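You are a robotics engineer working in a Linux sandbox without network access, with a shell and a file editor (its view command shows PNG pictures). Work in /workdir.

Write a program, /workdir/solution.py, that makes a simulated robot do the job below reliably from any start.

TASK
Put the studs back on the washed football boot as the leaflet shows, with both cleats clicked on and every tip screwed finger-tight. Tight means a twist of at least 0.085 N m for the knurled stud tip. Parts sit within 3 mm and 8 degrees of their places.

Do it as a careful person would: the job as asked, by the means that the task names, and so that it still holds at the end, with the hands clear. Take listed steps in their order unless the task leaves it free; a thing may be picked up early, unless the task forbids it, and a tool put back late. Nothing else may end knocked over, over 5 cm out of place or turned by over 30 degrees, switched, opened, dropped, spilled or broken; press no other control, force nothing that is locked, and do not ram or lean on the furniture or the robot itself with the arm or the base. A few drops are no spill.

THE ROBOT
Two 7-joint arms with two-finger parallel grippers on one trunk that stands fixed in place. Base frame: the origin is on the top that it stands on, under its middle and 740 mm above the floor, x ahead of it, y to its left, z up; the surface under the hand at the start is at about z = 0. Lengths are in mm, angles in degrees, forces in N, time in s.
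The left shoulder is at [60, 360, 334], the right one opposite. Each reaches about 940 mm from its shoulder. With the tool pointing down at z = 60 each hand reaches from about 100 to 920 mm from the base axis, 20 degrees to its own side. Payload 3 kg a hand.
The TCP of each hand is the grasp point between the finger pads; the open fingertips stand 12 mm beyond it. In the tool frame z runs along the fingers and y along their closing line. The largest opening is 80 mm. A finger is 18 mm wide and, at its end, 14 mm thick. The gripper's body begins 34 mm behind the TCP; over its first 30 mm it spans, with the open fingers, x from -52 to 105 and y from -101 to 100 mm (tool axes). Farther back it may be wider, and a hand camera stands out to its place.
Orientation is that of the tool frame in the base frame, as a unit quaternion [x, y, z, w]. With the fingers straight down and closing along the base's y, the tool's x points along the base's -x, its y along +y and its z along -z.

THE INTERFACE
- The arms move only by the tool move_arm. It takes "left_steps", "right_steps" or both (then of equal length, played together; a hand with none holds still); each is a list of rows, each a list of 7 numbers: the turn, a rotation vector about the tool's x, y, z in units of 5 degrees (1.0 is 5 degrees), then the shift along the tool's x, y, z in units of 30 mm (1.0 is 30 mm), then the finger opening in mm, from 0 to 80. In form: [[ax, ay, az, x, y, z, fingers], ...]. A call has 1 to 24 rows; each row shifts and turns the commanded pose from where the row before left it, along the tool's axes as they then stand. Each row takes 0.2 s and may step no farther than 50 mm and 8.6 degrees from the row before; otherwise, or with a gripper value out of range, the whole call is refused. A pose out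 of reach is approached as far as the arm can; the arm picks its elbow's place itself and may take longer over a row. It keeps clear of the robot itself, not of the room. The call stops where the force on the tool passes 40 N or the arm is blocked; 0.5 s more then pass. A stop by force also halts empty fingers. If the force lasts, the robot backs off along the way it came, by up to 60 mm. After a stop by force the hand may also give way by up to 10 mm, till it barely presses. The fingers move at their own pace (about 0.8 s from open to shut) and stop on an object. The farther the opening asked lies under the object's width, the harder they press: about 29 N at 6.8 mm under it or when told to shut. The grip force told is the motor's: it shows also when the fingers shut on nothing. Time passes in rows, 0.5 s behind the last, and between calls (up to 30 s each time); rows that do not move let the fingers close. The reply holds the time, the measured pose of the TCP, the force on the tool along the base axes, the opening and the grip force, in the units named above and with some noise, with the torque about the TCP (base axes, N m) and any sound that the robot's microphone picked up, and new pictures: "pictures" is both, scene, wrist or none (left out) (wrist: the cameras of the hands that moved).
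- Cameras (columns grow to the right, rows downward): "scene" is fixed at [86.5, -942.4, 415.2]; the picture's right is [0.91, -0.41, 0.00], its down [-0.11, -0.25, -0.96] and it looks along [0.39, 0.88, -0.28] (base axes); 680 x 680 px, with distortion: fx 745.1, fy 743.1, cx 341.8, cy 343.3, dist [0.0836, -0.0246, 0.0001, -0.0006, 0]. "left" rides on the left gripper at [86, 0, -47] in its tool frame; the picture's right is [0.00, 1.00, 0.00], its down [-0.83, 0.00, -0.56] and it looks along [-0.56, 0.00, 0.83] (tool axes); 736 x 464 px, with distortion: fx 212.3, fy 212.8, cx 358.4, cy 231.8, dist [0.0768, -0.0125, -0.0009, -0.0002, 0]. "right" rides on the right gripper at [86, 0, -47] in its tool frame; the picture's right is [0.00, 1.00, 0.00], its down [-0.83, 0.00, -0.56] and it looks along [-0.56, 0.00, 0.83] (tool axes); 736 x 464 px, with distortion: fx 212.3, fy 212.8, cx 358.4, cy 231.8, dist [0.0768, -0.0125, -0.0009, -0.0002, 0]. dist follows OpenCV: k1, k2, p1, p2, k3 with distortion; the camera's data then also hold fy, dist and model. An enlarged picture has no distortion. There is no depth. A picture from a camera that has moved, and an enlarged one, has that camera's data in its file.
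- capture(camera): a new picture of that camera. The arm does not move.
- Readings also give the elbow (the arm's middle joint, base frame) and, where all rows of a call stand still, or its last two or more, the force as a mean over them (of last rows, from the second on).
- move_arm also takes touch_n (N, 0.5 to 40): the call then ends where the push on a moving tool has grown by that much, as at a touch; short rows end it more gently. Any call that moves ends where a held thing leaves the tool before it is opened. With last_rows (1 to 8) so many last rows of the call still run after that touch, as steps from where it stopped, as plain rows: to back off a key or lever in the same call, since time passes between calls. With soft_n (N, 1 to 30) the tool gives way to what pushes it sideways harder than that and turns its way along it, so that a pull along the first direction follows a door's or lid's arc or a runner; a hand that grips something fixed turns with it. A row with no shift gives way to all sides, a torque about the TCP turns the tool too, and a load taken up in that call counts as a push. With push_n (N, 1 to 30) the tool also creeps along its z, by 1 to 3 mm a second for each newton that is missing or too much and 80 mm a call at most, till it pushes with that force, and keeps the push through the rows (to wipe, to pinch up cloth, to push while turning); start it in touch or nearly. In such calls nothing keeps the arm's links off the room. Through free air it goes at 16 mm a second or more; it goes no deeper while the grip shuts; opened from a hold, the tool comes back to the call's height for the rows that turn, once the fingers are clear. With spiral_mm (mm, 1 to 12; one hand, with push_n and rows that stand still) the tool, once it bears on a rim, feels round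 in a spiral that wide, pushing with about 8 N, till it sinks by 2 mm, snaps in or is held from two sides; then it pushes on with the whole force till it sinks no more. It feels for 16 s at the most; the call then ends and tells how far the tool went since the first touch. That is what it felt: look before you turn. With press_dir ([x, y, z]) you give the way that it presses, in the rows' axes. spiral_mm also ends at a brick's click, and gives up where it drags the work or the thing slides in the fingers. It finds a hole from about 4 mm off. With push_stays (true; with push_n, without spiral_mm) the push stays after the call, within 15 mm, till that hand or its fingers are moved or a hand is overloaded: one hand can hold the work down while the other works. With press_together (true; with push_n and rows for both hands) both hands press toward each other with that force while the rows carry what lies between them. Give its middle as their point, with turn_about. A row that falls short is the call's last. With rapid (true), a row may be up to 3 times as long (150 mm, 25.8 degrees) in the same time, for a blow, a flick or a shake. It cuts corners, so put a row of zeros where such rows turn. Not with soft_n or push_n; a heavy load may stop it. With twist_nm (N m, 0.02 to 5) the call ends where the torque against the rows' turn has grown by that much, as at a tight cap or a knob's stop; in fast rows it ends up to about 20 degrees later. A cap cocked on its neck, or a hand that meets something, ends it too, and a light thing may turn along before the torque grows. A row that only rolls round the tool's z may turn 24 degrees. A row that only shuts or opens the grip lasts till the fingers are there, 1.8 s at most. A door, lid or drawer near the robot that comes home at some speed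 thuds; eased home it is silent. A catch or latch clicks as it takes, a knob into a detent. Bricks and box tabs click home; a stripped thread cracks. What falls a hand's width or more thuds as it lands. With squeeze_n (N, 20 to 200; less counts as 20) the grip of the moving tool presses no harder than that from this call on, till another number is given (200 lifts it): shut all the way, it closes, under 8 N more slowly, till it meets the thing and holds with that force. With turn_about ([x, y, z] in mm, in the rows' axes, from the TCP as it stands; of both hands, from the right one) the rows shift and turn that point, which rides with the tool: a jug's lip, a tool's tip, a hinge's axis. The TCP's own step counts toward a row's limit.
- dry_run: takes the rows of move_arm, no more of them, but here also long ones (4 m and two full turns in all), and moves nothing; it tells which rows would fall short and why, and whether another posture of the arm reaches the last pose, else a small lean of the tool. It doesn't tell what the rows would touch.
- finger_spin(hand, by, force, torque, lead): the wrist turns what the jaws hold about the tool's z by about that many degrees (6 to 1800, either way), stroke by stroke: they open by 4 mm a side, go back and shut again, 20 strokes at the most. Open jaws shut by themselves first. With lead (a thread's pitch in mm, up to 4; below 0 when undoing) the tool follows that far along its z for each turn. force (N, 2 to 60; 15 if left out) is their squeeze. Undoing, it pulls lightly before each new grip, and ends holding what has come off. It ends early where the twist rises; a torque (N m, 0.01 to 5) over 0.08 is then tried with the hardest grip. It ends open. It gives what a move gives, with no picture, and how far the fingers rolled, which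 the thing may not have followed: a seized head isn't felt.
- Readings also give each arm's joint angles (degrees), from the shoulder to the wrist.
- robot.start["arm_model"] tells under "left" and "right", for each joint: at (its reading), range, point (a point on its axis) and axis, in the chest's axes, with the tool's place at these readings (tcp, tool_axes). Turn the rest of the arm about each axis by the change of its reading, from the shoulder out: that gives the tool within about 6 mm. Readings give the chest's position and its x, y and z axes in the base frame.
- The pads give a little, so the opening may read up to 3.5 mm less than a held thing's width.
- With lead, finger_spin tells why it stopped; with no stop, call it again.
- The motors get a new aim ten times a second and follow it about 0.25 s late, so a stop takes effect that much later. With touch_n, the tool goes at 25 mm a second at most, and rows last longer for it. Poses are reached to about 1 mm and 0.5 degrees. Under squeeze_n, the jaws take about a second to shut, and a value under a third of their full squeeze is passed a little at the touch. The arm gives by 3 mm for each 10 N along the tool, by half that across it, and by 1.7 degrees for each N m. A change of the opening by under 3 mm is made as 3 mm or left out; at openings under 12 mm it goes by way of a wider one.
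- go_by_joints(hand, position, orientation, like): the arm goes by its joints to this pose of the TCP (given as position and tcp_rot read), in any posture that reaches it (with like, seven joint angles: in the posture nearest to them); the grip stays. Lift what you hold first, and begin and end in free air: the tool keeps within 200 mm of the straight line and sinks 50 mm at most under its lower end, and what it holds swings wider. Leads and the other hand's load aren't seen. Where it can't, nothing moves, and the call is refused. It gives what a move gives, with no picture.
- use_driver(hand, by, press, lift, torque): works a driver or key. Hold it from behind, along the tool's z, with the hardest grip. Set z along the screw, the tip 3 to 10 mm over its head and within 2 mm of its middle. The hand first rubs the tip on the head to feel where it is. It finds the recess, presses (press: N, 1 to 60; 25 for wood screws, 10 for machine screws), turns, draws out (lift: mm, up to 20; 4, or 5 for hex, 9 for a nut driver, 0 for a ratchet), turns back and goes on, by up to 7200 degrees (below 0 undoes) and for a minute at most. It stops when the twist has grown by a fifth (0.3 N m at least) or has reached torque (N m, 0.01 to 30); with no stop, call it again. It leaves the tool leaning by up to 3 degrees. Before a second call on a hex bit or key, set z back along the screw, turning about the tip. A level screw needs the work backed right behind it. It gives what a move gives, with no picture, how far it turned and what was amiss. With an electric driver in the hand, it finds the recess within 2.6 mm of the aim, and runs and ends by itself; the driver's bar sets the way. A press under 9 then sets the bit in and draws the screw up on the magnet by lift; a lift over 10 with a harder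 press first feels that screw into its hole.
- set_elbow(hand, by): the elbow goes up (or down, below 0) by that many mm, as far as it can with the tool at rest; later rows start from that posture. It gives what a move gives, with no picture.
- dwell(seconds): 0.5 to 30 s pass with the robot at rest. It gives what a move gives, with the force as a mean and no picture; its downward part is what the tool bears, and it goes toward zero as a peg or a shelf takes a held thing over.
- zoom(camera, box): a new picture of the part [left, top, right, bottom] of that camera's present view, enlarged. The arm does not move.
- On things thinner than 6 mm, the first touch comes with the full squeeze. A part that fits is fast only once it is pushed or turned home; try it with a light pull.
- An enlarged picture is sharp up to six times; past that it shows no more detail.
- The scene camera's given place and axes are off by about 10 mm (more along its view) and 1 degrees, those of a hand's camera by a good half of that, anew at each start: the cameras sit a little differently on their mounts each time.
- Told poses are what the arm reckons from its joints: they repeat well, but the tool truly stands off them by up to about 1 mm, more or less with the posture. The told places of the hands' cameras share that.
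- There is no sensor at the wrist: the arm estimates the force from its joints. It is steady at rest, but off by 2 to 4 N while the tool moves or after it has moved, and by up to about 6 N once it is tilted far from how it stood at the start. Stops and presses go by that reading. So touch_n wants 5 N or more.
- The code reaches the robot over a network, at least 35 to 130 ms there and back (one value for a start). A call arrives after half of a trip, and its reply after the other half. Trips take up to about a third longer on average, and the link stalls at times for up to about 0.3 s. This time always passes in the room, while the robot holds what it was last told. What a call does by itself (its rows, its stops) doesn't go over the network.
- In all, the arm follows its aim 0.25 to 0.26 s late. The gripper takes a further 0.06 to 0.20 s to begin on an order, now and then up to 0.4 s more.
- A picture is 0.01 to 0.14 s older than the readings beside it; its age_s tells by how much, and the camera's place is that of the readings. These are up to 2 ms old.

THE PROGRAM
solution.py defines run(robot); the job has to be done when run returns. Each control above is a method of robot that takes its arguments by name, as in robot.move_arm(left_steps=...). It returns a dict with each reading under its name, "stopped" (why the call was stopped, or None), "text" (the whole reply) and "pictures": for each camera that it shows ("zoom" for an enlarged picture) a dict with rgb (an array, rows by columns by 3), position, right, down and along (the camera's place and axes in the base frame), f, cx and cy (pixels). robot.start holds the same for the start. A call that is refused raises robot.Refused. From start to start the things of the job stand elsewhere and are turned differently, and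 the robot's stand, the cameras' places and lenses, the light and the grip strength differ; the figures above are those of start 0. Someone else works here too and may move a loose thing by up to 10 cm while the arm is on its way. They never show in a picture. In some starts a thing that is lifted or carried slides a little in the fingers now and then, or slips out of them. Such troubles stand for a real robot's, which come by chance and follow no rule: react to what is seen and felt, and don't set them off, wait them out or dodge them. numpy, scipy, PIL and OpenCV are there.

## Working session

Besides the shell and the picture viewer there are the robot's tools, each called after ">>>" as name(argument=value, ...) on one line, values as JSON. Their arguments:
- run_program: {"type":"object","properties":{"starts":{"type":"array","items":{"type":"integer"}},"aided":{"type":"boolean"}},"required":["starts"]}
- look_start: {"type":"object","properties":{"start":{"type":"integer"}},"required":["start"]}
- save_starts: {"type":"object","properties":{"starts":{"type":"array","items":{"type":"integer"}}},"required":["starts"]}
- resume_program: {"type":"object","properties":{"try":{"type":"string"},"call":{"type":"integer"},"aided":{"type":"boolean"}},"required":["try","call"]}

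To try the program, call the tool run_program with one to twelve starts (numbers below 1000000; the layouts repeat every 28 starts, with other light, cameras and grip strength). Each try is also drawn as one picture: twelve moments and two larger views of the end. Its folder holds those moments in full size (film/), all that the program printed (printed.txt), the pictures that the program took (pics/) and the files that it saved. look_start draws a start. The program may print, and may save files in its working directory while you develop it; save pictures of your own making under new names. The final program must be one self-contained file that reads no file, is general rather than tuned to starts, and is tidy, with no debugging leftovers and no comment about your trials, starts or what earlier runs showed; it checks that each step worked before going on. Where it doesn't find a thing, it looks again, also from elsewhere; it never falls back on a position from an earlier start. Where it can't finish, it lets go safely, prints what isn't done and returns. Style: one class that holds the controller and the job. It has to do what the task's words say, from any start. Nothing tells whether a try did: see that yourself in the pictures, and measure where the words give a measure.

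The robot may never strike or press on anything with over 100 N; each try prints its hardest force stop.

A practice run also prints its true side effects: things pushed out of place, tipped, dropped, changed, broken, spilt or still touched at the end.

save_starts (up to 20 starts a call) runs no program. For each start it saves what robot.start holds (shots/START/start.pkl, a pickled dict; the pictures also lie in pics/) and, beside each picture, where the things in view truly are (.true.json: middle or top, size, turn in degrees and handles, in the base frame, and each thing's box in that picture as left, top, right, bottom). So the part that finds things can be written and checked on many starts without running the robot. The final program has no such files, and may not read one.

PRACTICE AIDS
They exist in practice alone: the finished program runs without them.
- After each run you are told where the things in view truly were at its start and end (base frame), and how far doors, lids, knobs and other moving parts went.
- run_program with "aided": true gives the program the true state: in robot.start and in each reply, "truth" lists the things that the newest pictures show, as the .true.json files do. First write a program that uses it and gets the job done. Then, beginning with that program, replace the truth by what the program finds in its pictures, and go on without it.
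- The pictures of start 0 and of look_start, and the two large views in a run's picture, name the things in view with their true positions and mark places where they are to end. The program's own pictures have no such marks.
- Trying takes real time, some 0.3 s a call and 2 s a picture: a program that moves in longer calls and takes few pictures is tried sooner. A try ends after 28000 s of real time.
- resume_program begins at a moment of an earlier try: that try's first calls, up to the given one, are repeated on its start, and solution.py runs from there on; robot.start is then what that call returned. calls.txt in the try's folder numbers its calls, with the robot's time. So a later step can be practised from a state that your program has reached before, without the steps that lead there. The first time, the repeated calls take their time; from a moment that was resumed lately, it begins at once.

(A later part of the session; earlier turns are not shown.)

>>> run_program(starts=[137,126,130,128,135,122,138,113,114,117,120,123])

```text
start 137: the program ran to its end; ended at 2210 s after 1214 calls; force stops 0; side effects: none; picture: runs/046_start137/film.png
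truly, at the start (base frame, mm): orange stud collar middle [145.0, 237.0, 21.0], turned -74.0 degrees; orange stud collar middle [159.0, 188.0, 21.0], turned -74.0 degrees; white stud collar middle [172.0, 140.0, 20.0], turned -74.0 degrees; white stud collar middle [186.0, 92.0, 20.0], turned -74.0 degrees; white stud collar middle [193.0, 250.0, 20.0], turned -74.0 degrees; white stud collar middle [207.0, 202.0, 20.0], turned -74.0 degrees; blue cleat middle [340.0, 75.0, 7.0], turned -17.0 degrees; blue cleat middle [143.0, 9.0, 7.0], turned -21.0 degrees; knurled stud tip middle [277.0, -276.0, 8.0], turned 105.0 degrees; knurled stud tip middle [299.0, -533.0, 8.0], turned 123.0 degrees; knurled stud tip middle [344.0, -93.0, 8.0], turned -124.0 degrees; knurled stud tip middle [321.0, -188.0, 8.0], turned -34.0 degrees; knurled stud tip middle [157.0, -492.0, 8.0], turned 37.0 degrees; boot leaflet middle [511.0, -423.0, 133.0], turned -93.0 degrees
truly, at the end (base frame, mm): white stud collar middle [218.0, -157.0, 147.0], turned 15.0 degrees; white stud collar middle [218.0, -202.0, 146.0], turned 97.0 degrees; blue cleat middle [190.0, -178.0, 150.0], turned 61.0 degrees; knurled stud tip middle [218.0, -201.0, 152.0], turned -16.0 degrees; knurled stud tip middle [218.0, -156.0, 153.0], turned 22.0 degrees; knurled stud tip middle [162.0, -155.0, 153.0], turned 58.0 degrees; knurled stud tip middle [214.0, -60.0, 156.0], turned 141.0 degrees; knurled stud tip middle [160.0, -200.0, 152.0], turned -85.0 degrees
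Trying again: there is no free way for the right arm
All studs are on the boot.
clock 2209.9 done 14

start 126: the program ran to its end; ended at 2109 s after 999 calls; force stops 1, the hardest at 40 N; side effects: none; picture: runs/046_start126/film.png
truly, at the start (base frame, mm): orange stud collar middle [381.0, 212.0, 21.0], turned -130.0 degrees; orange stud collar middle [349.0, 174.0, 21.0], turned -130.0 degrees; white stud collar middle [317.0, 135.0, 20.0], turned -130.0 degrees; white stud collar middle [285.0, 97.0, 20.0], turned -130.0 degrees; white stud collar middle [420.0, 180.0, 20.0], turned -130.0 degrees; white stud collar middle [388.0, 142.0, 20.0], turned -130.0 degrees; blue cleat middle [210.0, -98.0, 7.0], turned -94.0 degrees; blue cleat middle [236.0, -239.0, 7.0], turned -20.0 degrees; knurled stud tip middle [335.0, -522.0, 8.0], turned -105.0 degrees; knurled stud tip middle [259.0, -77.0, 18.0], turned -143.0 degrees; knurled stud tip middle [400.0, -261.0, 8.0], turned 6.0 degrees; knurled stud tip middle [375.0, -158.0, 8.0], turned -97.0 degrees; knurled stud tip middle [300.0, -496.0, 8.0], turned 85.0 degrees; boot leaflet middle [566.0, -318.0, 133.0], turned -89.0 degrees; football boot middle [290.0, -150.0, 96.0], turned -90.0 degrees; peg board middle [352.0, 139.0, 10.0], turned -130.0 degrees
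truly, at the end (base frame, mm): orange stud collar middle [308.0, -58.0, 149.0], turned -170.0 degrees; orange stud collar middle [266.0, -59.0, 149.0], turned 100.0 degrees; white stud collar middle [261.0, -155.0, 147.0], turned 134.0 degrees; white stud collar middle [317.0, -153.0, 147.0], turned -36.0 degrees; white stud collar middle [318.0, -199.0, 146.0], turned -52.0 degrees; white stud collar middle [259.0, -199.0, 147.0], turned -157.0 degrees; blue cleat middle [287.0, -239.0, 150.0], turned -116.0 degrees; blue cleat middle [289.0, -177.0, 150.0], turned -173.0 degrees; knurled stud tip middle [316.0, -154.0, 153.0], turned 137.0 degrees; knurled stud tip middle [308.0, -58.0, 156.0], turned 123.0 degrees; knurled stud tip middle [260.0, -155.0, 153.0], turned 92.0 degrees; knurled stud tip middle [266.0, -59.0, 156.0], turned 52.0 degrees; knurled stud tip middle [318.0, -199.0, 152.0], turned 40.0 degrees; knurled stud tip middle [260.0, -200.0, 152.0], turned -10.0 degrees
Trying again: the right hand met something
All studs are on the boot.
clock 2108.8 done 14

start 130: the program ran to its end; ended at 4317 s after 2480 calls; force stops 0; side effects: boot tip5 on the floor; picture: runs/046_start130/film.png
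truly, at the start (base frame, mm): orange stud collar middle [214.0, 276.0, 21.0], turned -121.0 degrees; orange stud collar middle [188.0, 233.0, 21.0], turned -121.0 degrees; blue cleat middle [437.0, 224.0, 7.0], turned -111.0 degrees; blue cleat middle [444.0, 82.0, 7.0], turned -44.0 degrees; knurled stud tip middle [352.0, -110.0, 8.0], turned -116.0 degrees; knurled stud tip middle [414.0, -301.0, 8.0], turned 33.0 degrees; knurled stud tip middle [352.0, -197.0, 8.0], turned 24.0 degrees; knurled stud tip middle [402.0, -95.0, 8.0], turned 142.0 degrees; boot leaflet middle [581.0, -274.0, 133.0], turned -82.0 degrees; football boot middle [290.0, -50.0, 96.0], turned -90.0 degrees
truly, at the end (base frame, mm): orange stud collar middle [309.0, 41.0, 149.0], turned 168.0 degrees; orange stud collar middle [268.0, 40.0, 149.0], turned -141.0 degrees; white stud collar middle [317.0, -55.0, 147.0], turned -179.0 degrees; white stud collar middle [319.0, -100.0, 146.0], turned 107.0 degrees; white stud collar middle [262.0, -56.0, 147.0], turned -118.0 degrees; white stud collar middle [261.0, -101.0, 147.0], turned -36.0 degrees; blue cleat middle [288.0, -141.0, 150.0], turned -65.0 degrees; blue cleat middle [290.0, -78.0, 150.0], turned 43.0 degrees; knurled stud tip middle [318.0, -55.0, 153.0], turned -154.0 degrees; knurled stud tip middle [310.0, 41.0, 156.0], turned -162.0 degrees; knurled stud tip middle [262.0, -56.0, 153.0], turned -109.0 degrees; knurled stud tip middle [268.0, 40.0, 156.0], turned -152.0 degrees; knurled stud tip middle [261.0, -101.0, 152.0], turned -160.0 degrees
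Trying again: the tip slipped out of the fingers
Trying again: no tip is to be found within reach
Trying again: no tip is to be found within reach
Trying again: no tip is to be found within reach
Trying again: no tip is to be found within reach
Trying again: no tip is to be found within reach
Giving up: no tip is to be found within reach
Not fitted: tip
clock 4317.0 done 13

start 128: the program ran to its end; ended at 1851 s after 966 calls; force stops 0; side effects: none; picture: runs/046_start128/film.png
truly, at the start (base frame, mm): orange stud collar middle [419.0, 330.0, 21.0], turned -98.0 degrees; orange stud collar middle [412.0, 280.0, 21.0], turned -98.0 degrees; white stud collar middle [405.0, 231.0, 20.0], turned -98.0 degrees; white stud collar middle [398.0, 181.0, 20.0], turned -98.0 degrees; white stud collar middle [468.0, 323.0, 20.0], turned -98.0 degrees; white stud collar middle [461.0, 273.0, 20.0], turned -98.0 degrees; blue cleat middle [216.0, 110.0, 7.0], turned 79.0 degrees; blue cleat middle [219.0, 156.0, 7.0], turned 37.0 degrees; knurled stud tip middle [346.0, -112.0, 8.0], turned -158.0 degrees; knurled stud tip middle [237.0, -245.0, 8.0], turned -72.0 degrees; knurled stud tip middle [398.0, -186.0, 8.0], turned -5.0 degrees; knurled stud tip middle [379.0, -264.0, 8.0], turned -90.0 degrees; knurled stud tip middle [237.0, -277.0, 8.0], turned 1.0 degrees; knurled stud tip middle [396.0, -155.0, 8.0], turned 36.0 degrees; boot leaflet middle [624.0, -182.0, 133.0], turned -86.0 degrees
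truly, at the end (base frame, mm): orange stud collar middle [266.0, 138.0, 149.0], turned 80.0 degrees; orange stud collar middle [307.0, 139.0, 149.0], turned 93.0 degrees; white stud collar middle [260.0, 42.0, 147.0], turned -127.0 degrees; white stud collar middle [316.0, 44.0, 147.0], turned 21.0 degrees; white stud collar middle [318.0, -2.0, 146.0], turned 1.0 degrees; white stud collar middle [261.0, -3.0, 146.0], turned -85.0 degrees; blue cleat middle [287.0, -43.0, 150.0], turned -136.0 degrees; blue cleat middle [289.0, 20.0, 150.0], turned -174.0 degrees; knurled stud tip middle [260.0, -3.0, 152.0], turned 77.0 degrees; knurled stud tip middle [308.0, 139.0, 156.0], turned 134.0 degrees; knurled stud tip middle [318.0, -2.0, 152.0], turned 157.0 degrees; knurled stud tip middle [316.0, 43.0, 152.0], turned -100.0 degrees; knurled stud tip middle [266.0, 138.0, 156.0], turned -157.0 degrees; knurled stud tip middle [260.0, 42.0, 153.0], turned 148.0 degrees
All studs are on the boot.
clock 1850.6 done 14

start 135: the program ran to its end; ended at 1930 s after 1063 calls; force stops 0; side effects: none; picture: runs/046_start135/film.png
truly, at the start (base frame, mm): orange stud collar middle [209.0, 299.0, 21.0], turned -108.0 degrees; orange stud collar middle [193.0, 252.0, 21.0], turned -108.0 degrees; white stud collar middle [177.0, 204.0, 20.0], turned -108.0 degrees; white stud collar middle [162.0, 157.0, 20.0], turned -108.0 degrees; white stud collar middle [256.0, 284.0, 20.0], turned -108.0 degrees; white stud collar middle [240.0, 236.0, 20.0], turned -108.0 degrees; blue cleat middle [388.0, 105.0, 7.0], turned -163.0 degrees; blue cleat middle [369.0, 13.0, 7.0], turned -34.0 degrees; knurled stud tip middle [299.0, -19.0,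 8.0], turned -54.0 degrees; knurled stud tip middle [336.0, -176.0, 8.0], turned 123.0 degrees; knurled stud tip middle [180.0, -310.0, 8.0], turned 9.0 degrees; knurled stud tip middle [365.0, -441.0, 8.0], turned -120.0 degrees; knurled stud tip middle [351.0, -113.0, 8.0], turned 28.0 degrees; boot leaflet middle [514.0, -338.0, 133.0], turned -96.0 degrees; football boot middle [240.0, -100.0, 96.0], turned -90.0 degrees
truly, at the end (base frame, mm): orange stud collar middle [263.0, -8.0, 149.0], turned -41.0 degrees; orange stud collar middle [221.0, -7.0, 149.0], turned -146.0 degrees; white stud collar middle [268.0, -103.0, 147.0], turned 152.0 degrees; white stud collar middle [210.0, -147.0, 147.0], turned -150.0 degrees; white stud collar middle [268.0, -149.0, 147.0], turned 65.0 degrees; white stud collar middle [212.0, -102.0, 147.0], turned -102.0 degrees; blue cleat middle [235.0, -188.0, 150.0], turned -112.0 degrees; blue cleat middle [239.0, -126.0, 150.0], turned 77.0 degrees; knurled stud tip middle [268.0, -149.0, 152.0], turned -142.0 degrees; knurled stud tip middle [268.0, -104.0, 153.0], turned 98.0 degrees; knurled stud tip middle [221.0, -7.0, 156.0], turned -164.0 degrees; knurled stud tip middle [263.0, -8.0, 156.0], turned 131.0 degrees; knurled stud tip middle [210.0, -148.0, 152.0], turned -100.0 degrees; knurled stud tip middle [212.0, -103.0, 153.0], turned -147.0 degrees
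Trying again: the left camera does not make out the bushes
Trying again: the fingers met something beside the tip
All studs are on the boot.
clock 1929.6 done 14

start 122: the program ran to its end; ended at 2956 s after 1530 calls; force stops 0; side effects: none; picture: runs/046_start122/film.png
truly, at the start (base frame, mm): orange stud collar middle [295.0, 537.0, 21.0], turned -90.0 degrees; orange stud collar middle [295.0, 487.0, 21.0], turned -90.0 degrees; white stud collar middle [296.0, 437.0, 20.0], turned -90.0 degrees; white stud collar middle [296.0, 387.0, 20.0], turned -90.0 degrees; white stud collar middle [345.0, 537.0, 20.0], turned -90.0 degrees; white stud collar middle [345.0, 487.0, 20.0], turned -90.0 degrees; blue cleat middle [411.0, 335.0, 7.0], turned -131.0 degrees; blue cleat middle [251.0, 513.0, 7.0], turned -58.0 degrees; knurled stud tip middle [369.0, 76.0, 8.0], turned -46.0 degrees; knurled stud tip middle [231.0, 213.0, 8.0], turned -11.0 degrees; knurled stud tip middle [264.0, -243.0, 8.0], turned -3.0 degrees; knurled stud tip middle [239.0, -128.0, 8.0], turned -88.0 degrees; knurled stud tip middle [315.0, -4.0, 8.0], turned 90.0 degrees; knurled stud tip middle [219.0, 84.0, 8.0], turned -89.0 degrees; boot leaflet middle [528.0, -95.0, 133.0], turned -86.0 degrees; football boot middle [290.0, 150.0, 96.0], turned -90.0 degrees
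truly, at the end (base frame, mm): orange stud collar middle [313.0, 239.0, 149.0], turned -152.0 degrees; orange stud collar middle [272.0, 239.0, 149.0], turned -5.0 degrees; white stud collar middle [261.0, 98.0, 146.0], turned -151.0 degrees; white stud collar middle [263.0, 143.0, 147.0], turned 176.0 degrees; white stud collar middle [318.0, 141.0, 147.0], turned 56.0 degrees; white stud collar middle [318.0, 97.0, 146.0], turned 62.0 degrees; blue cleat middle [290.0, 120.0, 150.0], turned -55.0 degrees; blue cleat middle [286.0, 58.0, 150.0], turned 68.0 degrees; knurled stud tip middle [260.0, 98.0, 152.0], turned 107.0 degrees; knurled stud tip middle [318.0, 97.0, 152.0], turned -63.0 degrees; knurled stud tip middle [313.0, 238.0, 156.0], turned 9.0 degrees; knurled stud tip middle [271.0, 239.0, 156.0], turned 156.0 degrees; knurled stud tip middle [262.0, 143.0, 153.0], turned 177.0 degrees; knurled stud tip middle [318.0, 142.0, 153.0], turned 171.0 degrees
Trying again: the tip slipped out of the fingers
Trying again: the tip slipped out of the fingers
Trying again: the tip slipped out of the fingers
Trying again: the tip slipped out of the fingers
Trying again: the right hand met something
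Trying again: the right hand met something
Trying again: the right hand met something
Trying again: the right hand met something
Trying again: the right hand met something
All studs are on the boot.
clock 2955.7 done 14

start 138: the program ran to its end; ended at 2054 s after 1025 calls; force stops 0; side effects: none; picture: runs/046_start138/film.png
truly, at the start (base frame, mm): orange stud collar middle [313.0, 352.0, 21.0], turned -125.0 degrees; orange stud collar middle [285.0, 311.0, 21.0], turned -125.0 degrees; white stud collar middle [256.0, 270.0, 20.0], turned -125.0 degrees; white stud collar middle [228.0, 229.0, 20.0], turned -125.0 degrees; white stud collar middle [354.0, 323.0, 20.0], turned -125.0 degrees; white stud collar middle [326.0, 282.0, 20.0], turned -125.0 degrees; blue cleat middle [225.0, 188.0, 7.0], turned 46.0 degrees; blue cleat middle [127.0, 183.0, 7.0], turned 33.0 degrees; knurled stud tip middle [166.0, 190.0, 7.0], turned 167.0 degrees; knurled stud tip middle [249.0, -174.0, 8.0], turned 70.0 degrees; knurled stud tip middle [120.0, -240.0, 8.0], turned 96.0 degrees; knurled stud tip middle [134.0, -157.0, 8.0], turned 52.0 degrees; knurled stud tip middle [322.0, -66.0, 8.0], turned -115.0 degrees; knurled stud tip middle [226.0, -382.0, 8.0], turned -116.0 degrees; boot leaflet middle [511.0, -215.0, 133.0], turned -97.0 degrees; football boot middle [190.0, 0.0, 96.0], turned -90.0 degrees
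truly, at the end (base frame, mm): orange stud collar middle [211.0, 91.0, 149.0], turned 131.0 degrees; orange stud collar middle [169.0, 91.0, 149.0], turned 174.0 degrees; white stud collar middle [162.0, -5.0, 147.0], turned -102.0 degrees; white stud collar middle [218.0, -5.0, 147.0], turned 138.0 degrees; white stud collar middle [218.0, -50.0, 146.0], turned 53.0 degrees; white stud collar middle [160.0, -50.0, 147.0], turned -97.0 degrees; blue cleat middle [186.0, -90.0, 150.0], turned 164.0 degrees; blue cleat middle [189.0, -27.0, 150.0], turned 115.0 degrees; knurled stud tip middle [218.0, -5.0, 153.0], turned 29.0 degrees; knurled stud tip middle [169.0, 91.0, 156.0], turned 61.0 degrees; knurled stud tip middle [211.0, 91.0, 156.0], turned 35.0 degrees; knurled stud tip middle [218.0, -50.0, 152.0], turned -151.0 degrees; knurled stud tip middle [162.0, -5.0, 153.0], turned -43.0 degrees; knurled stud tip middle [160.0, -50.0, 152.0], turned -47.0 degrees
All studs are on the boot.
clock 2053.6 done 14

start 113: the program ran to its end; ended at 2536 s after 1400 calls; force stops 0; side effects: none; picture: runs/046_start113/film.png
truly, at the start (base frame, mm): orange stud collar middle [375.0, 419.0, 21.0], turned -114.0 degrees; orange stud collar middle [354.0, 373.0, 21.0], turned -114.0 degrees; white stud collar middle [334.0, 327.0, 20.0], turned -114.0 degrees; white stud collar middle [313.0, 282.0, 20.0], turned -114.0 degrees; white stud collar middle [421.0, 398.0, 20.0], turned -114.0 degrees; white stud collar middle [400.0, 353.0, 20.0], turned -114.0 degrees; blue cleat middle [157.0, 209.0, 7.0], turned -35.0 degrees; blue cleat middle [186.0, 419.0, 7.0], turned -42.0 degrees; knurled stud tip middle [149.0, -261.0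, 8.0], turned 63.0 degrees; knurled stud tip middle [168.0, 82.0, 8.0], turned -78.0 degrees; knurled stud tip middle [176.0, -315.0, 8.0], turned 58.0 degrees; knurled stud tip middle [154.0, -167.0, 8.0], turned 121.0 degrees; knurled stud tip middle [358.0, -307.0, 8.0], turned 95.0 degrees; knurled stud tip middle [191.0, -189.0, 8.0], turned -7.0 degrees; boot leaflet middle [532.0, -119.0, 133.0], turned -74.0 degrees; peg board middle [367.0, 340.0, 10.0], turned -114.0 degrees
truly, at the end (base frame, mm): orange stud collar middle [264.0, 143.0, 149.0], turned 134.0 degrees; orange stud collar middle [221.0, 143.0, 149.0], turned 111.0 degrees; white stud collar middle [269.0, 1.0, 147.0], turned -72.0 degrees; white stud collar middle [268.0, 46.0, 147.0], turned 46.0 degrees; white stud collar middle [210.0, 3.0, 147.0], turned -97.0 degrees; white stud collar middle [212.0, 47.0, 147.0], turned -178.0 degrees; blue cleat middle [240.0, 24.0, 150.0], turned 140.0 degrees; blue cleat middle [236.0, -38.0, 150.0], turned 10.0 degrees; knurled stud tip middle [211.0, 2.0, 152.0], turned 83.0 degrees; knurled stud tip middle [269.0, 1.0, 152.0], turned -1.0 degrees; knurled stud tip middle [222.0, 143.0, 156.0], turned -14.0 degrees; knurled stud tip middle [269.0, 46.0, 153.0], turned 11.0 degrees; knurled stud tip middle [264.0, 142.0, 156.0], turned 171.0 degrees; knurled stud tip middle [213.0, 47.0, 153.0], turned 163.0 degrees
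Trying again: there is no free way for the left arm
Trying again: the tip slipped out of the fingers
Trying again: the cleat slipped out of the fingers
Trying again: the orange collar does not go onto its seat
Trying again: the white collar slipped out of the fingers
Trying again: the tip slipped out of the fingers
Trying again: the tip has shifted in the fingers
All studs are on the boot.
clock 2535.9 done 14

start 114: the program ran to its end; ended at 4152 s after 2585 calls; force stops 0; side effects: none; picture: runs/046_start114/film.png
truly, at the start (base frame, mm): orange stud collar middle [355.0, 287.0, 21.0], turned -110.0 degrees; white stud collar middle [402.0, 270.0, 20.0], turned -110.0 degrees; blue cleat middle [236.0, 282.0, 7.0], turned -141.0 degrees; blue cleat middle [201.0, -29.0, 7.0], turned 14.0 degrees; knurled stud tip middle [378.0, -12.0, 8.0], turned -50.0 degrees; knurled stud tip middle [315.0, -468.0, 8.0], turned -54.0 degrees; knurled stud tip middle [385.0, -225.0, 8.0], turned 161.0 degrees; knurled stud tip middle [203.0, -172.0, 8.0], turned -131.0 degrees; knurled stud tip middle [376.0, -254.0, 8.0], turned -85.0 degrees; knurled stud tip middle [434.0, -143.0, 8.0], turned -84.0 degrees; boot leaflet middle [513.0, -442.0, 133.0], turned -89.0 degrees; football boot middle [290.0, -100.0, 96.0], turned -90.0 degrees; drilled block middle [320.0, -350.0, 9.0], turned -90.0 degrees
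truly, at the end (base frame, mm): orange stud collar middle [313.0, -10.0, 149.0], turned 136.0 degrees; orange stud collar middle [272.0, -9.0, 149.0], turned -137.0 degrees; white stud collar middle [319.0, -151.0, 146.0], turned -39.0 degrees; white stud collar middle [261.0, -150.0, 147.0], turned -162.0 degrees; white stud collar middle [318.0, -106.0, 147.0], turned 152.0 degrees; white stud collar middle [263.0, -105.0, 147.0], turned 147.0 degrees; blue cleat middle [290.0, -128.0, 150.0], turned -103.0 degrees; blue cleat middle [286.0, -190.0, 150.0], turned -81.0 degrees; knurled stud tip middle [318.0, -106.0, 153.0], turned 155.0 degrees; knurled stud tip middle [262.0, -105.0, 153.0], turned 107.0 degrees; knurled stud tip middle [261.0, -150.0, 152.0], turned 111.0 degrees; knurled stud tip middle [203.0, -172.0, 8.0], turned -131.0 degrees; knurled stud tip middle [271.0, -9.0, 156.0], turned 139.0 degrees; knurled stud tip middle [313.0, -10.0, 156.0], turned 125.0 degrees
Trying again: the fingers met something beside the tip
Trying again: the fingers missed the white collar
Trying again: no tip is to be found within reach
Trying again: no tip is to be found within reach
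Trying again: no tip is to be found within reach
Trying again: no tip is to be found within reach
Trying again: no tip is to be found within reach
Giving up: no tip is to be found within reach
Not fitted: tip
clock 4151.7 done 13

start 117: the program ran to its end; ended at 2021 s after 1051 calls; force stops 1, the hardest at 40 N; side effects: none; picture: runs/046_start117/film.png
truly, at the start (base frame, mm): orange stud collar middle [329.0, 247.0, 21.0], turned -74.0 degrees; orange stud collar middle [343.0, 198.0, 21.0], turned -74.0 degrees; white stud collar middle [378.0, 260.0, 20.0], turned -74.0 degrees; white stud collar middle [391.0, 212.0, 20.0], turned -74.0 degrees; blue cleat middle [166.0, 216.0, 7.0], turned 124.0 degrees; knurled stud tip middle [376.0, -395.0, 8.0], turned 119.0 degrees; knurled stud tip middle [153.0, -53.0, 8.0], turned -51.0 degrees; knurled stud tip middle [167.0, -105.0, 8.0], turned 71.0 degrees; knurled stud tip middle [362.0, -361.0, 8.0], turned 12.0 degrees; boot leaflet middle [589.0, -287.0, 133.0], turned -91.0 degrees
truly, at the end (base frame, mm): orange stud collar middle [222.0, 39.0, 149.0], turned -86.0 degrees; orange stud collar middle [264.0, 39.0, 149.0], turned 84.0 degrees; white stud collar middle [211.0, -101.0, 146.0], turned -39.0 degrees; white stud collar middle [269.0, -57.0, 147.0], turned 57.0 degrees; white stud collar middle [214.0, -56.0, 147.0], turned -137.0 degrees; white stud collar middle [269.0, -102.0, 146.0], turned 7.0 degrees; blue cleat middle [241.0, -79.0, 150.0], turned -158.0 degrees; blue cleat middle [237.0, -141.0, 150.0], turned 32.0 degrees; knurled stud tip middle [213.0, -56.0, 153.0], turned -157.0 degrees; knurled stud tip middle [269.0, -57.0, 153.0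], turned 167.0 degrees; knurled stud tip middle [269.0, -102.0, 152.0], turned 125.0 degrees; knurled stud tip middle [222.0, 40.0, 156.0], turned 100.0 degrees; knurled stud tip middle [211.0, -101.0, 152.0], turned -8.0 degrees; knurled stud tip middle [264.0, 39.0, 156.0], turned 98.0 degrees
Trying again: the right hand met something
Trying again: the right hand met something
All studs are on the boot.
clock 2021.2 done 14

start 120: the program ran to its end; ended at 1684 s after 901 calls; force stops 0; side effects: none; picture: runs/046_start120/film.png
truly, at the start (base frame, mm): orange stud collar middle [389.0, 305.0, 21.0], turned -89.0 degrees; orange stud collar middle [390.0, 255.0, 21.0], turned -89.0 degrees; white stud collar middle [390.0, 205.0, 20.0], turned -89.0 degrees; white stud collar middle [391.0, 155.0, 20.0], turned -89.0 degrees; white stud collar middle [439.0, 305.0, 20.0], turned -89.0 degrees; white stud collar middle [440.0, 255.0, 20.0], turned -89.0 degrees; blue cleat middle [473.0, 186.0, 7.0], turned 103.0 degrees; blue cleat middle [314.0, 150.0, 7.0], turned 174.0 degrees; knurled stud tip middle [216.0, 20.0, 8.0], turned -157.0 degrees; knurled stud tip middle [421.0, -144.0, 8.0], turned -58.0 degrees; knurled stud tip middle [418.0, -189.0, 8.0], turned -148.0 degrees; knurled stud tip middle [392.0, -82.0, 8.0], turned 123.0 degrees; boot leaflet middle [637.0, -238.0, 133.0], turned -90.0 degrees; football boot middle [290.0, 0.0, 96.0], turned -90.0 degrees; peg board middle [415.0, 230.0, 10.0], turned -89.0 degrees
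truly, at the end (base frame, mm): orange stud collar middle [315.0, 88.0, 149.0], turned 115.0 degrees; orange stud collar middle [274.0, 90.0, 149.0], turned 159.0 degrees; white stud collar middle [263.0, -6.0, 147.0], turned -127.0 degrees; white stud collar middle [319.0, -8.0, 147.0], turned 116.0 degrees; white stud collar middle [319.0, -53.0, 146.0], turned -11.0 degrees; white stud collar middle [260.0, -51.0, 146.0], turned -90.0 degrees; blue cleat middle [285.0, -92.0, 150.0], turned 11.0 degrees; blue cleat middle [290.0, -30.0, 150.0], turned -40.0 degrees; knurled stud tip middle [273.0, 89.0, 156.0], turned 178.0 degrees; knurled stud tip middle [318.0, -53.0, 152.0], turned -93.0 degrees; knurled stud tip middle [263.0, -6.0, 153.0], turned -29.0 degrees; knurled stud tip middle [260.0, -51.0, 152.0], turned 113.0 degrees; knurled stud tip middle [315.0, 88.0, 156.0], turned -34.0 degrees; knurled stud tip middle [319.0, -8.0, 153.0], turned 154.0 degrees
All studs are on the boot.
clock 1683.5 done 14

start 123: the program ran to its end; ended at 1838 s after 994 calls; force stops 0; side effects: none; picture: runs/046_start123/film.png
truly, at the start (base frame, mm): orange stud collar middle [230.0, 299.0, 21.0], turned -78.0 degrees; orange stud collar middle [241.0, 250.0, 21.0], turned -78.0 degrees; white stud collar middle [251.0, 201.0, 20.0], turned -78.0 degrees; white stud collar middle [262.0, 152.0, 20.0], turned -78.0 degrees; white stud collar middle [279.0, 310.0, 20.0], turned -78.0 degrees; white stud collar middle [290.0, 261.0, 20.0], turned -78.0 degrees; blue cleat middle [208.0, 7.0, 7.0], turned 59.0 degrees; blue cleat middle [381.0, 240.0, 7.0], turned 0.0 degrees; knurled stud tip middle [250.0, -165.0, 7.0], turned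 -168.0 degrees; knurled stud tip middle [225.0, -136.0, 8.0], turned -6.0 degrees; knurled stud tip middle [255.0, -385.0, 8.0], turned 110.0 degrees; knurled stud tip middle [327.0, -396.0, 8.0], turned -86.0 degrees; knurled stud tip middle [270.0, -438.0, 8.0], turned 73.0 degrees; knurled stud tip middle [400.0, -257.0, 8.0], turned 111.0 degrees; boot leaflet middle [542.0, -401.0, 133.0], turned -96.0 degrees; drilled block middle [320.0, -300.0, 9.0], turned -90.0 degrees
truly, at the end (base frame, mm): orange stud collar middle [314.0, 38.0, 149.0], turned -155.0 degrees; orange stud collar middle [272.0, 39.0, 149.0], turned -99.0 degrees; white stud collar middle [317.0, -58.0, 147.0], turned 53.0 degrees; white stud collar middle [260.0, -102.0, 146.0], turned -124.0 degrees; white stud collar middle [317.0, -104.0, 146.0], turned 81.0 degrees; white stud collar middle [262.0, -56.0, 147.0], turned -60.0 degrees; blue cleat middle [284.0, -142.0, 150.0], turned -26.0 degrees; blue cleat middle [289.0, -80.0, 150.0], turned 1.0 degrees; knurled stud tip middle [318.0, -103.0, 152.0], turned 164.0 degrees; knurled stud tip middle [260.0, -102.0, 152.0], turned 38.0 degrees; knurled stud tip middle [318.0, -58.0, 153.0], turned -55.0 degrees; knurled stud tip middle [262.0, -57.0, 153.0], turned 44.0 degrees; knurled stud tip middle [314.0, 38.0, 156.0], turned 48.0 degrees; knurled stud tip middle [272.0, 39.0, 156.0], turned -14.0 degrees
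All studs are on the boot.
clock 1837.6 done 14
```

```bash
cd /workdir; grep -n "survey\|Trouble\|EXC\|plan_fetch\|DONE" runs/046_start114/log.txt | cut -c1-330 | sed -n '1,12p;50,90p'
```

```text
13:192  survey [[ 190.9  -99.6] [ 360.9  150.4] [ 410.9  -99.6] [ 360.9  -> None {'peg board': '[354.5 207.2  70.4]', 'block': '[ 321.4 -350.1   90. ]'} w[306 146]1.8 w[322 193]1.8 w[386 223]1.7 w[403 270]1.7 o[339 239]1.6 o[356 286]1.6 t[ 315 -469]2.0 t[ 377 -255]2.0 t[ 386 -226]2.0 w[ 329 -181]2.0 t[ 435 -143]2.0 c[201 -28]2.0
28:339  survey [[ 200.9   70.4] [ 460.9   50.4] [ 460.9 -249.6] [ 200.9  -> None {'peg board': '[353.9 206.7  70.3]', 'block': '[ 320.9 -350.1   90. ]'} t[ 315 -469]2.0 t[ 377 -255]2.0 t[ 386 -226]2.0 w[ 329 -181]2.0 t[ 435 -143]2.0 c[201 -28]2.0 t[379 -13]2.0 c[237 282]2.0 w[305 145]1.7 w[322 192]1.7 w[384 224]1.7 w[400 271]1.6
29:390  survey [[ 310.9  330.4] [ 520.9  280.4] [ 590.9    0.4] [ 310.9  -> None {'peg board': '[353.2 209.1  70.3]', 'block': '[ 320.4 -351.6   90. ]'} t[ 315 -469]2.0 t[ 377 -255]2.0 t[ 386 -226]2.0 w[ 329 -181]2.0 t[ 435 -143]2.0 c[201 -28]2.0 t[379 -13]2.0 c[237 282]2.0 w[320 193]1.7 w[304 146]1.7 w[385 223]1.7 w[401 270]1.7
30:390   plan_fetch 3 <r [16 12 -2 -3 10] c7.1 (tip [ 376.7 -254.8    8. ]  2.00)> cpu20
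33:436   pick RAISED Trouble('the fingers met something beside the tip') p[ 376.  -255.8   28.4] F[ 0.8 -0.7 -1. ] w20.7 g0.1 [ 12.6  14.5   4.8 158.1   3.8  19.6  -1.7]
34:436  next_step RAISED Trouble('the fingers met something beside the tip') 
35:442   plan_fetch 3 <r [295   5  14  -6   9] c1.9 (tip [ 385.9 -225.7    8. ]  2.00)> cpu21
40:502   plan_fetch 1 <l [-26  47   0  -2   9] c4.0 (white [ 329.2 -181.3  152.4] [0.9, -0.45, 0.0] 2.00)> 
43:537   pick RAISED Trouble('the fingers missed the white collar') p[ 329.  -192.7  160.4] F[3.3 3.1 0.4] w25.0 g0.0 [48.9 49.8 10.  70.8 18.  99.6 32.3]
44:537  next_step RAISED Trouble('the fingers missed the white collar') 
45:542   plan_fetch 1 <r [-23  37   0  -2   9] c3.3 (white [ 323.8 -190.8  152.4] [0.92, -0.39, 0.0] 2.00)> 
47:585   survey [ 323.8 -190.8  152.4] -> None {'peg board': '[353.2 209.1  70.3]', 'block': '[ 319.9 -350.1   90. ]'} t[480 -20]2.0 t[ 315 -469]2.0 t[ 435 -143]2.0 c[201 -28]2.0 t[379 -13]2.0 c[237 282]2.0 t[ 376 -255]2.0 w[385 223]1.7 w[401 270]1.7 w[302 147]1.7 w[319 194]1.6 o[337 240]1.6 o[354 287]1.5 w[ 293 -124]1.0 
267:2395   survey [[ 199.2   69.6] [ 459.2   49.6] [ 459.2 -250.4] [ 199.2  -> None {'peg board': '[354.  206.7  70.3]', 'block': '[ 320.6 -350.9   90. ]'} w[ 293 -124]1.0 cpu16
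268:2428   survey [[ 309.2  329.6] [ 519.2  279.6] [ 589.2   -0.4] [ 309.2  -> None {'peg board': '[353.5 208.2  70.3]', 'block': '[ 320.6 -351.9   90. ]'} w[ 293 -124]1.0 cpu9
269:2428  next_step RAISED Trouble('no tip is to be found within reach') 
274:2515   survey [[ 189.2 -100.4] [ 359.2  149.6] [ 409.2 -100.4] [ 359.2  -> None {'peg board': '[354.9 207.2  70.3]', 'block': '[ 321.1 -350.9   90. ]'} w[ 293 -124]1.0 cpu15
289:2642   survey [[ 199.2   69.6] [ 459.2   49.6] [ 459.2 -250.4] [ 199.2  -> None {'peg board': '[354.1 206.8  70.3]', 'block': '[ 320.6 -350.4   90. ]'} w[ 293 -124]1.0 cpu13
290:2676   survey [[ 309.2  329.6] [ 519.2  279.6] [ 589.2   -0.4] [ 309.2  -> None {'peg board': '[353.7 208.   70.3]', 'block': '[ 320.6 -351.9   90. ]'} w[ 293 -124]1.0 cpu9
291:2676  next_step RAISED Trouble('no tip is to be found within reach') 
295:2755   survey [[ 189.2 -100.4] [ 359.2  149.6] [ 409.2 -100.4] [ 359.2  -> None {'peg board': '[355.  206.9  70.2]', 'block': '[ 320.6 -350.9   90. ]'} w[ 293 -124]1.0 cpu14
311:2889   survey [[ 199.2   69.6] [ 459.2   49.6] [ 459.2 -250.4] [ 199.2  -> None {'peg board': '[354.1 206.7  70.3]', 'block': '[ 320.6 -350.9   90. ]'} w[ 293 -124]1.0 t[ 272 -281]2.0 cpu15
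312:2889   plan_fetch 1 <l [-148   14    0    0   10] c2.0 (tip [ 271.8 -280.7   26.8] [-0.62, -0.34, -0.71] 2.00)> cpu21
314:2936   survey [ 271.8 -280.7   26.8] -> None {'peg board': '[354.1 206.7  70.3]', 'block': '[ 320.4 -349.5   90.5]'} w[ 293 -124]1.0 
316:2996   survey [[ 189.2 -100.4] [ 359.2  149.6] [ 409.2 -100.4] [ 359.2  -> None {'peg board': '[354.9 207.1  70.3]', 'block': '[ 320.6 -350.9   90. ]'} w[ 293 -124]1.0 cpu12
330:3121   survey [[ 199.2   69.6] [ 459.2   49.6] [ 459.2 -250.4] [ 199.2  -> None {'peg board': '[353.9 206.6  70.3]', 'block': '[ 320.6 -350.9   90. ]'} w[ 293 -124]1.1 cpu13
331:3156   survey [[ 309.2  329.6] [ 519.2  279.6] [ 589.2   -0.4] [ 309.2  -> None {'peg board': '[353.4 208.1  70.5]', 'block': '[ 320.6 -351.9   90. ]'} w[ 293 -124]1.1 cpu8
332:3156  next_step RAISED Trouble('no tip is to be found within reach') 
336:3236   survey [[ 189.2 -100.4] [ 359.2  149.6] [ 409.2 -100.4] [ 359.2  -> None {'peg board': '[355.  207.1  70.2]', 'block': '[ 321.1 -350.9   90. ]'} w[ 293 -124]1.1 cpu15
352:3374   survey [[ 199.2   69.6] [ 459.2   49.6] [ 459.2 -250.4] [ 199.2  -> None {'peg board': '[354.1 206.6  70.2]', 'block': '[ 320.6 -350.9   90. ]'} w[ 293 -124]1.1 t[ 273 -280]2.0 cpu15
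353:3374   plan_fetch 1 <r [312  50   0  -5   9] c2.2 (tip [ 273.4 -279.9   26. ]  2.00)> 
355:3413   survey [ 273.4 -279.9   26. ] -> None {'peg board': '[354.1 206.6  70.2]', 'block': '[ 320.6 -349.4   90. ]'} w[ 293 -124]1.1 
357:3472   survey [[ 189.2 -100.4] [ 359.2  149.6] [ 409.2 -100.4] [ 359.2  -> None {'peg board': '[354.9 207.2  70.3]', 'block': '[ 321.1 -350.9   90. ]'} w[ 293 -124]1.1 cpu12
371:3597   survey [[ 199.2   69.6] [ 459.2   49.6] [ 459.2 -250.4] [ 199.2  -> None {'peg board': '[353.9 206.8  70.2]', 'block': '[ 320.6 -350.4   90. ]'} w[ 293 -124]1.1 cpu13
372:3633   survey [[ 309.2  329.6] [ 519.2  279.6] [ 589.2   -0.4] [ 309.2  -> None {'peg board': '[353.4 208.2  70.3]', 'block': '[ 320.6 -351.9   90. ]'} w[ 293 -124]1.1 cpu8
373:3633  next_step RAISED Trouble('no tip is to be found within reach') 
378:3715   survey [[ 189.2 -100.4] [ 359.2  149.6] [ 409.2 -100.4] [ 359.2  -> None {'peg board': '[355.  206.9  70.3]', 'block': '[ 321.1 -350.9   90. ]'} w[ 293 -124]1.1 cpu15
394:3848   survey [[ 199.2   69.6] [ 459.2   49.6] [ 459.2 -250.4] [ 199.2  -> None {'peg board': '[353.4 206.7  70.4]', 'block': '[ 320.6 -350.9   90. ]'} w[ 293 -124]1.1 t[ 274 -279]2.0 cpu14
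395:3848   plan_fetch 1 <r [312  47   0  -5   9] c3.8 (tip [ 274.5 -279.1   26. ]  2.00)> 
397:3885   survey [ 274.5 -279.1   26. ] -> None {'peg board': '[353.4 206.7  70.4]', 'block': '[ 320.3 -349.3   90.6]'} w[ 293 -124]1.1 
398:3931   survey [[ 189.2 -100.4] [ 359.2  149.6] [ 409.2 -100.4] [ 359.2  -> None {'peg board': '[354.9 207.2  70.3]', 'block': '[ 320.6 -350.9   90. ]'} w[ 293 -124]1.1 cpu11
412:4058   survey [[ 199.2   69.6] [ 459.2   49.6] [ 459.2 -250.4] [ 199.2  -> None {'peg board': '[354.  206.7  70.5]', 'block': '[ 320.6 -350.9   90. ]'} w[ 293 -124]1.1 t[ 249 -123]0.9 cpu13
413:4058   plan_fetch 1 None cpu24
414:4124   survey [[ 309.2  329.6] [ 519.2  279.6] [ 589.2   -0.4] [ 309.2  -> None {'peg board': '[353.5 208.2  70.3]', 'block': '[ 320.6 -351.9   90. ]'} w[ 293 -124]1.1 t[ 249 -123]0.9 cpu9
415:4124   plan_fetch 1 None cpu24
416:4124  next_step RAISED Trouble('no tip is to be found within reach') 
```

```bash
cd /workdir && cat dbg.py; n=$(grep -n "slipped" runs/046_start130/log.txt | head -1 | cut -d: -f1); sed -n "$((n-14)),$((n+12))p" runs/046_start130/log.txt | cut -c1-260
```

```text
# ---- development only ----
import pickle, time, traceback, functools
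np.set_printoptions(suppress=True, precision=1, linewidth=200)
def short(v):
        if 'door' in v: return f"<{v['hand'][0]} {np.round(v.get('grip', [])).astype(int)} c{v['cost']:.1f} {short(v['part']) if 'part' in v else ''}>"
        if 'kind' in v: return f"({v['kind']} {v['at']} {np.round(v['axis'], 2).tolist() if abs(v['axis'][2]) < .9995 else ''} {v.get('fit', v.get('merit', 0)):.2f})"
        if 'clock' in v: return str(v['stopped'])
        return str({k: short(x) for k, x in v.items()})
    if isinstance(v, (float, np.floating)): return f'{v:.1f}'
    if isinstance(v, (list, tuple)): return ' '.join(map(short, v))
    return str(v)
LOG = open('log.txt', 'w', buffering=1)
class Dev(BootJob):
    depth = 0
    def log(self, *a): print(f"{self.state['clock']:.0f}", ' ' * self.depth, *a, file=LOG)
    def call(self, control, **kw):
        j7 = self.joints(kw['hand'])[6] if 'hand' in kw else 0
        r = super().call(control, **kw); self.ncall = getattr(self, 'ncall', 0) + 1
        heard = [l for l in r['text'].split('\n') if l.startswith('heard')]
        if heard or r['stopped'] and 'as much as was asked' not in r['stopped'] or control == 'finger_spin' or 'spiral_mm' in kw:
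            self.log('!', control, heard, str(r['stopped'])[:110], *([r.get('fingers rolled'), r.get('strokes'), j7, r[kw['hand'] + '_joint angles'][6]] if control == 'finger_spin' else []))
        return r
    def photograph(self, hand, box=None):
        p = super().photograph(hand, box); self.last = p; return p
    def true_near(self, hand, at):
        if 'truth' not in self.robot.start: return ''
        T = [t for t in self.robot.capture(camera=hand)['truth'] if t['size'][0] < 30]
        if not T: return 'T none'
        t = min(T, key=lambda t: np.linalg.norm(np.array(t['centre']) - at))
        return f"T {t['name'][:5]}{np.array(t['centre']) - at}/{t['tilt']}"
    def tiles(self, spot):
        r = super().tiles(spot)
        if r and 'truth' in self.robot.start:
            self.T = getattr(self, 'T', {})
            for t in self.robot.start['truth'] + self.robot.capture(camera=r[0]['hand'])['truth']: self.T[t['name'], tuple(t['centre'])] = t
        return r
    def choose(self, kind, hands):
        if not self.done and not hasattr(self, 'first'):
            self.first = 1; pickle.dump({**self.snapshot(), 'truth': list(getattr(self, 'T', {}).values())}, open('s00.pkl', 'wb'))
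        return super().choose(kind, hands)
    def keep(self, name, **kw):
        self.nkeep = getattr(self, 'nkeep', 0) + 1
        pickle.dump({**self.last, 'rgb': self.last['rgb'].astype('f2'), **kw}, open(f'k{self.nkeep:03d}_{name}.pkl', 'wb'))
    def snapshot(self):
        return {k: getattr(self, k) for k in ('opening', 'mount', 'lens', 'tint', 'sole', 'boot', 'leaflet', 'boards', 'loose', 'done', 'held', 'inside', 'blanks', 'lost', 'failed', 'begun', 'doubted')}
def traced(name, extra=None):
    def method(self, *a, **kw):
        self.depth += 1; t0 = time.process_time()
        try: r = getattr(BootJob, name)(self, *a, **kw)
        except Exception as e:
            self.depth -= 1; self.log(name, 'RAISED', repr(e)[:150], hs(self, a, 0) if a and isinstance(a[0], str) and a[0] in HANDS else ''); raise
        self.depth -= 1; dt = time.process_time() - t0
        self.log(name, short([x for x in a if not isinstance(x, dict)])[:60].replace('\n', ''), '->', short(r), extra(self, a, r) if extra else '', f'cpu{dt:.0f}' if dt > 5 else '')
        return r
    setattr(Dev, name, method)
def hs(j, a, r):
    h = a[0]; return f"p{np.array(j.state[h + '_position'])} F{np.array(j.state[h + '_ft_force'])} w{j.state[h + '_width']} g{j.state[h + '_grasp_force']}"
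def kept(name):
    def f(j, a, r):
        j.keep(name, result=r, args=a, mount=j.mount, pose=j.pose(a[0]), width=j.state[a[0] + '_width'], boards=j.boards, sole=j.sole); return f"k{j.nkeep} w{j.state[a[0] + '_width']} " + (
            j.true_near(a[0], (r or a[1])['at']) if name == 'examine' else j.true_near(a[0], j.in_room(r, *j.pose(a[0]))['at']) if name == 'check_grip' else '')
    return f
traced('get_bearings', lambda j, a, r: f"mount{np.round(j.mount[a[0]], 2).tolist()} sole{j.sole[a[0]]} leaf{j.leaflet}")
traced('survey', lambda j, a, r: f"{short(j.boards)} " + ' '.join(f"{p['kind'][0]}{p['at'][:2].round().astype(int)}{p['merit']:.1f}" for p in j.loose))
for n in ('excess', 'make_good', 'find_boot_again', 'bare'): traced(n)
def plan_fetch(self, parts, hands):
    t0 = time.process_time(); r = BootJob.plan_fetch(self, parts, hands); dt = time.process_time() - t0
    if parts: self.log('plan_fetch', len(parts), short(r), f'cpu{dt:.0f}' if dt > 5 else '')
    return r
Dev.plan_fetch = plan_fetch
def descend(self, hand, place, heights):
    BootJob.descend(self, hand, place, heights); self.log('  descend', (self.pose(hand)[0] - place) @ self.pose(hand)[1], 'STOP' if self.state['stopped'] else '')
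Dev.descend = descend
traced('put_aside', lambda j, a, r: short(j.underway) + j.true_near(a[0], j.underway['part']['at']))
for n in ('examine', 'check_grip', 'sight_seat'): traced(n, kept(n))
for n in ('offer', 'wriggle', 'click_on', 'screw_in'): traced(n, lambda j, a, r: hs(j, a, r) + (f' sunk{j.sunk(*a[:2]):.1f} held{j.held[a[0]]["at"]}' if j.held[a[0]] else ''))
def quiet(name):
    def method(self, *a, **kw):
        try: return getattr(BootJob, name)(self, *a, **kw)
        except Exception as e:
            h = a[0]['hand'] if isinstance(a[0], dict) else a[0]
            self.log(name, 'RAISED', repr(e)[:150], hs(self, [h], 0), self.joints(h)); raise
    setattr(Dev, name, method)
for n in ('pick', 'travel', 'leave'): quiet(n)
def snap(j, a, r):
    pickle.dump(j.snapshot(), open(f"s{sum(1 + (k == 'tip') for k in j.done.values()):02d}.pkl", 'wb')); return f"DONE boot{j.boot}"
traced('next_step', snap)
def resumed(robot, run, start, snap):
    class Fake: pass
    f = Fake(); f.start = pickle.load(open(f'/workdir/shots/{start}/start.pkl', 'rb')) if start < 28 else pickle.load(open(f'/workdir/runs/{run}_start{start}/start.pkl', 'rb'))
    j = Dev(f); j.robot = robot; j.state = robot.start
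    for k, v in pickle.load(open(f'/workdir/runs/{run}_start{start}/s{snap:02d}.pkl', 'rb')).items():
        if k != 'truth': setattr(j, k, v)
    j.first = 1
    return j
def run(robot):
    pickle.dump(robot.start, open('start.pkl', 'wb'))
    j = Dev(robot)
    try: j.run()
    except Exception: traceback.print_exc(limit=-3)
    print('clock', j.state['clock'], 'done', sum(1 + (k == 'tip') for k in j.done.values()))
104   examine right -> (tip [ 414.  -301.3    8. ]  2.00) k1 w80.0  
116   examine left -> (tip [ 276.2 -218.9    8. ]  2.00) k2 w80.0  
125   examine right -> (tip [ 352.1 -197.1    8. ]  2.00) k3 w80.0  
137   examine left -> (tip [ 186.  -173.4    8. ]  2.00) k4 w80.0  
146   examine left -> (tip [ 352.  -109.1    8. ]  2.00) k5 w80.0  
157   examine right -> (tip [401.6 -94.7   8. ]  2.00) k6 w80.0  
169   examine left -> (cleat [443.6  82.9   7. ]  2.00) k7 w80.0  
181   examine right -> None k8 w80.0  
192   examine left -> (cleat [436.6 225.    7. ]  2.00) k9 w80.0  
192  survey [[ 189.7  -48.8] [ 359.7  201.2] [ 409.7  -48.8] [ 359.7  -> None {'peg board': '[196.5 198.8  58.7]', 'block': '[ 223.2 -247.6  112.8]'} w[256 250]1.7 w[161 191]1.7 w[230 207]1.7 w[135 148]1.7 o[188 234]1.6 o[213 276]1.6 t[ 414 -301]2.0 t[ 276 -21
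192   plan_fetch 2 <l [203  24   6  -6  10] c3.3 (tip [ 276.2 -218.9    8. ]  2.00)> cpu21
235   examine left -> (tip [ 276.6 -218.7    8. ]  2.00) k10 w20.2  
243     descend [ 1.  -0.   0.2] 
245    check_grip left -> (tip [-8.  -0.2 11.7] [0.42, 0.0, -0.91] 0.69) k11 w12.6  
250    travel RAISED Trouble('the tip slipped out of the fingers') p[506.8 -75.4 572.1] F[2.6 7.9 6.8] w0.0 g21.1 [ 57.8  -0.6 -12.4  91.1  -4.3  67.1 -63.2]
250   put_aside RAISED Trouble('the tip slipped out of the fingers') p[506.8 -75.4 572.1] F[2.6 7.9 6.8] w0.0 g21.1
250  next_step RAISED Trouble('the tip slipped out of the fingers') 
252   ! go_by_joints ['heard: thud, thud'] None
260  survey [506.8 -75.4 572.1] -> None {'peg board': '[196.5 198.8  58.7]', 'block': '[ 223.2 -247.6  112.8]'} t[ 414 -301]2.0 t[ 352 -197]2.0 t[ 186 -173]2.0 t[ 352 -109]2.0 t[402 -95]2.0 c[444  83]2.0 c[437 225]2.0 w[256 250]1.7 w[161 191]1.7 w[230 207]1.7 
260   plan_fetch 1 <l [291   0 -17  -5  10] c23.4 (tip [ 186.  -173.4    8. ]  2.00)> cpu13
302   examine left -> (tip [ 186.  -173.5    8. ]  2.00) k12 w21.0  
311     descend [-0.5  0.  -0.7] 
318    check_grip left -> (tip [-3.9 -0.2 13.3]  0.63) k13 w12.6  
347   put_aside left left right -> None <l [] c2.0 (tip [160.   -8.8   8. ]  2.00)> 
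347   plan_fetch 2 <l [180   0   0   0   0] c0.7 (cleat [443.6  82.9   7. ]  2.00)> 
364   examine left -> (cleat [443.9  82.8   7. ]  2.00) k14 w20.6  
371     descend [-0.6  0.7  0.1] 
```

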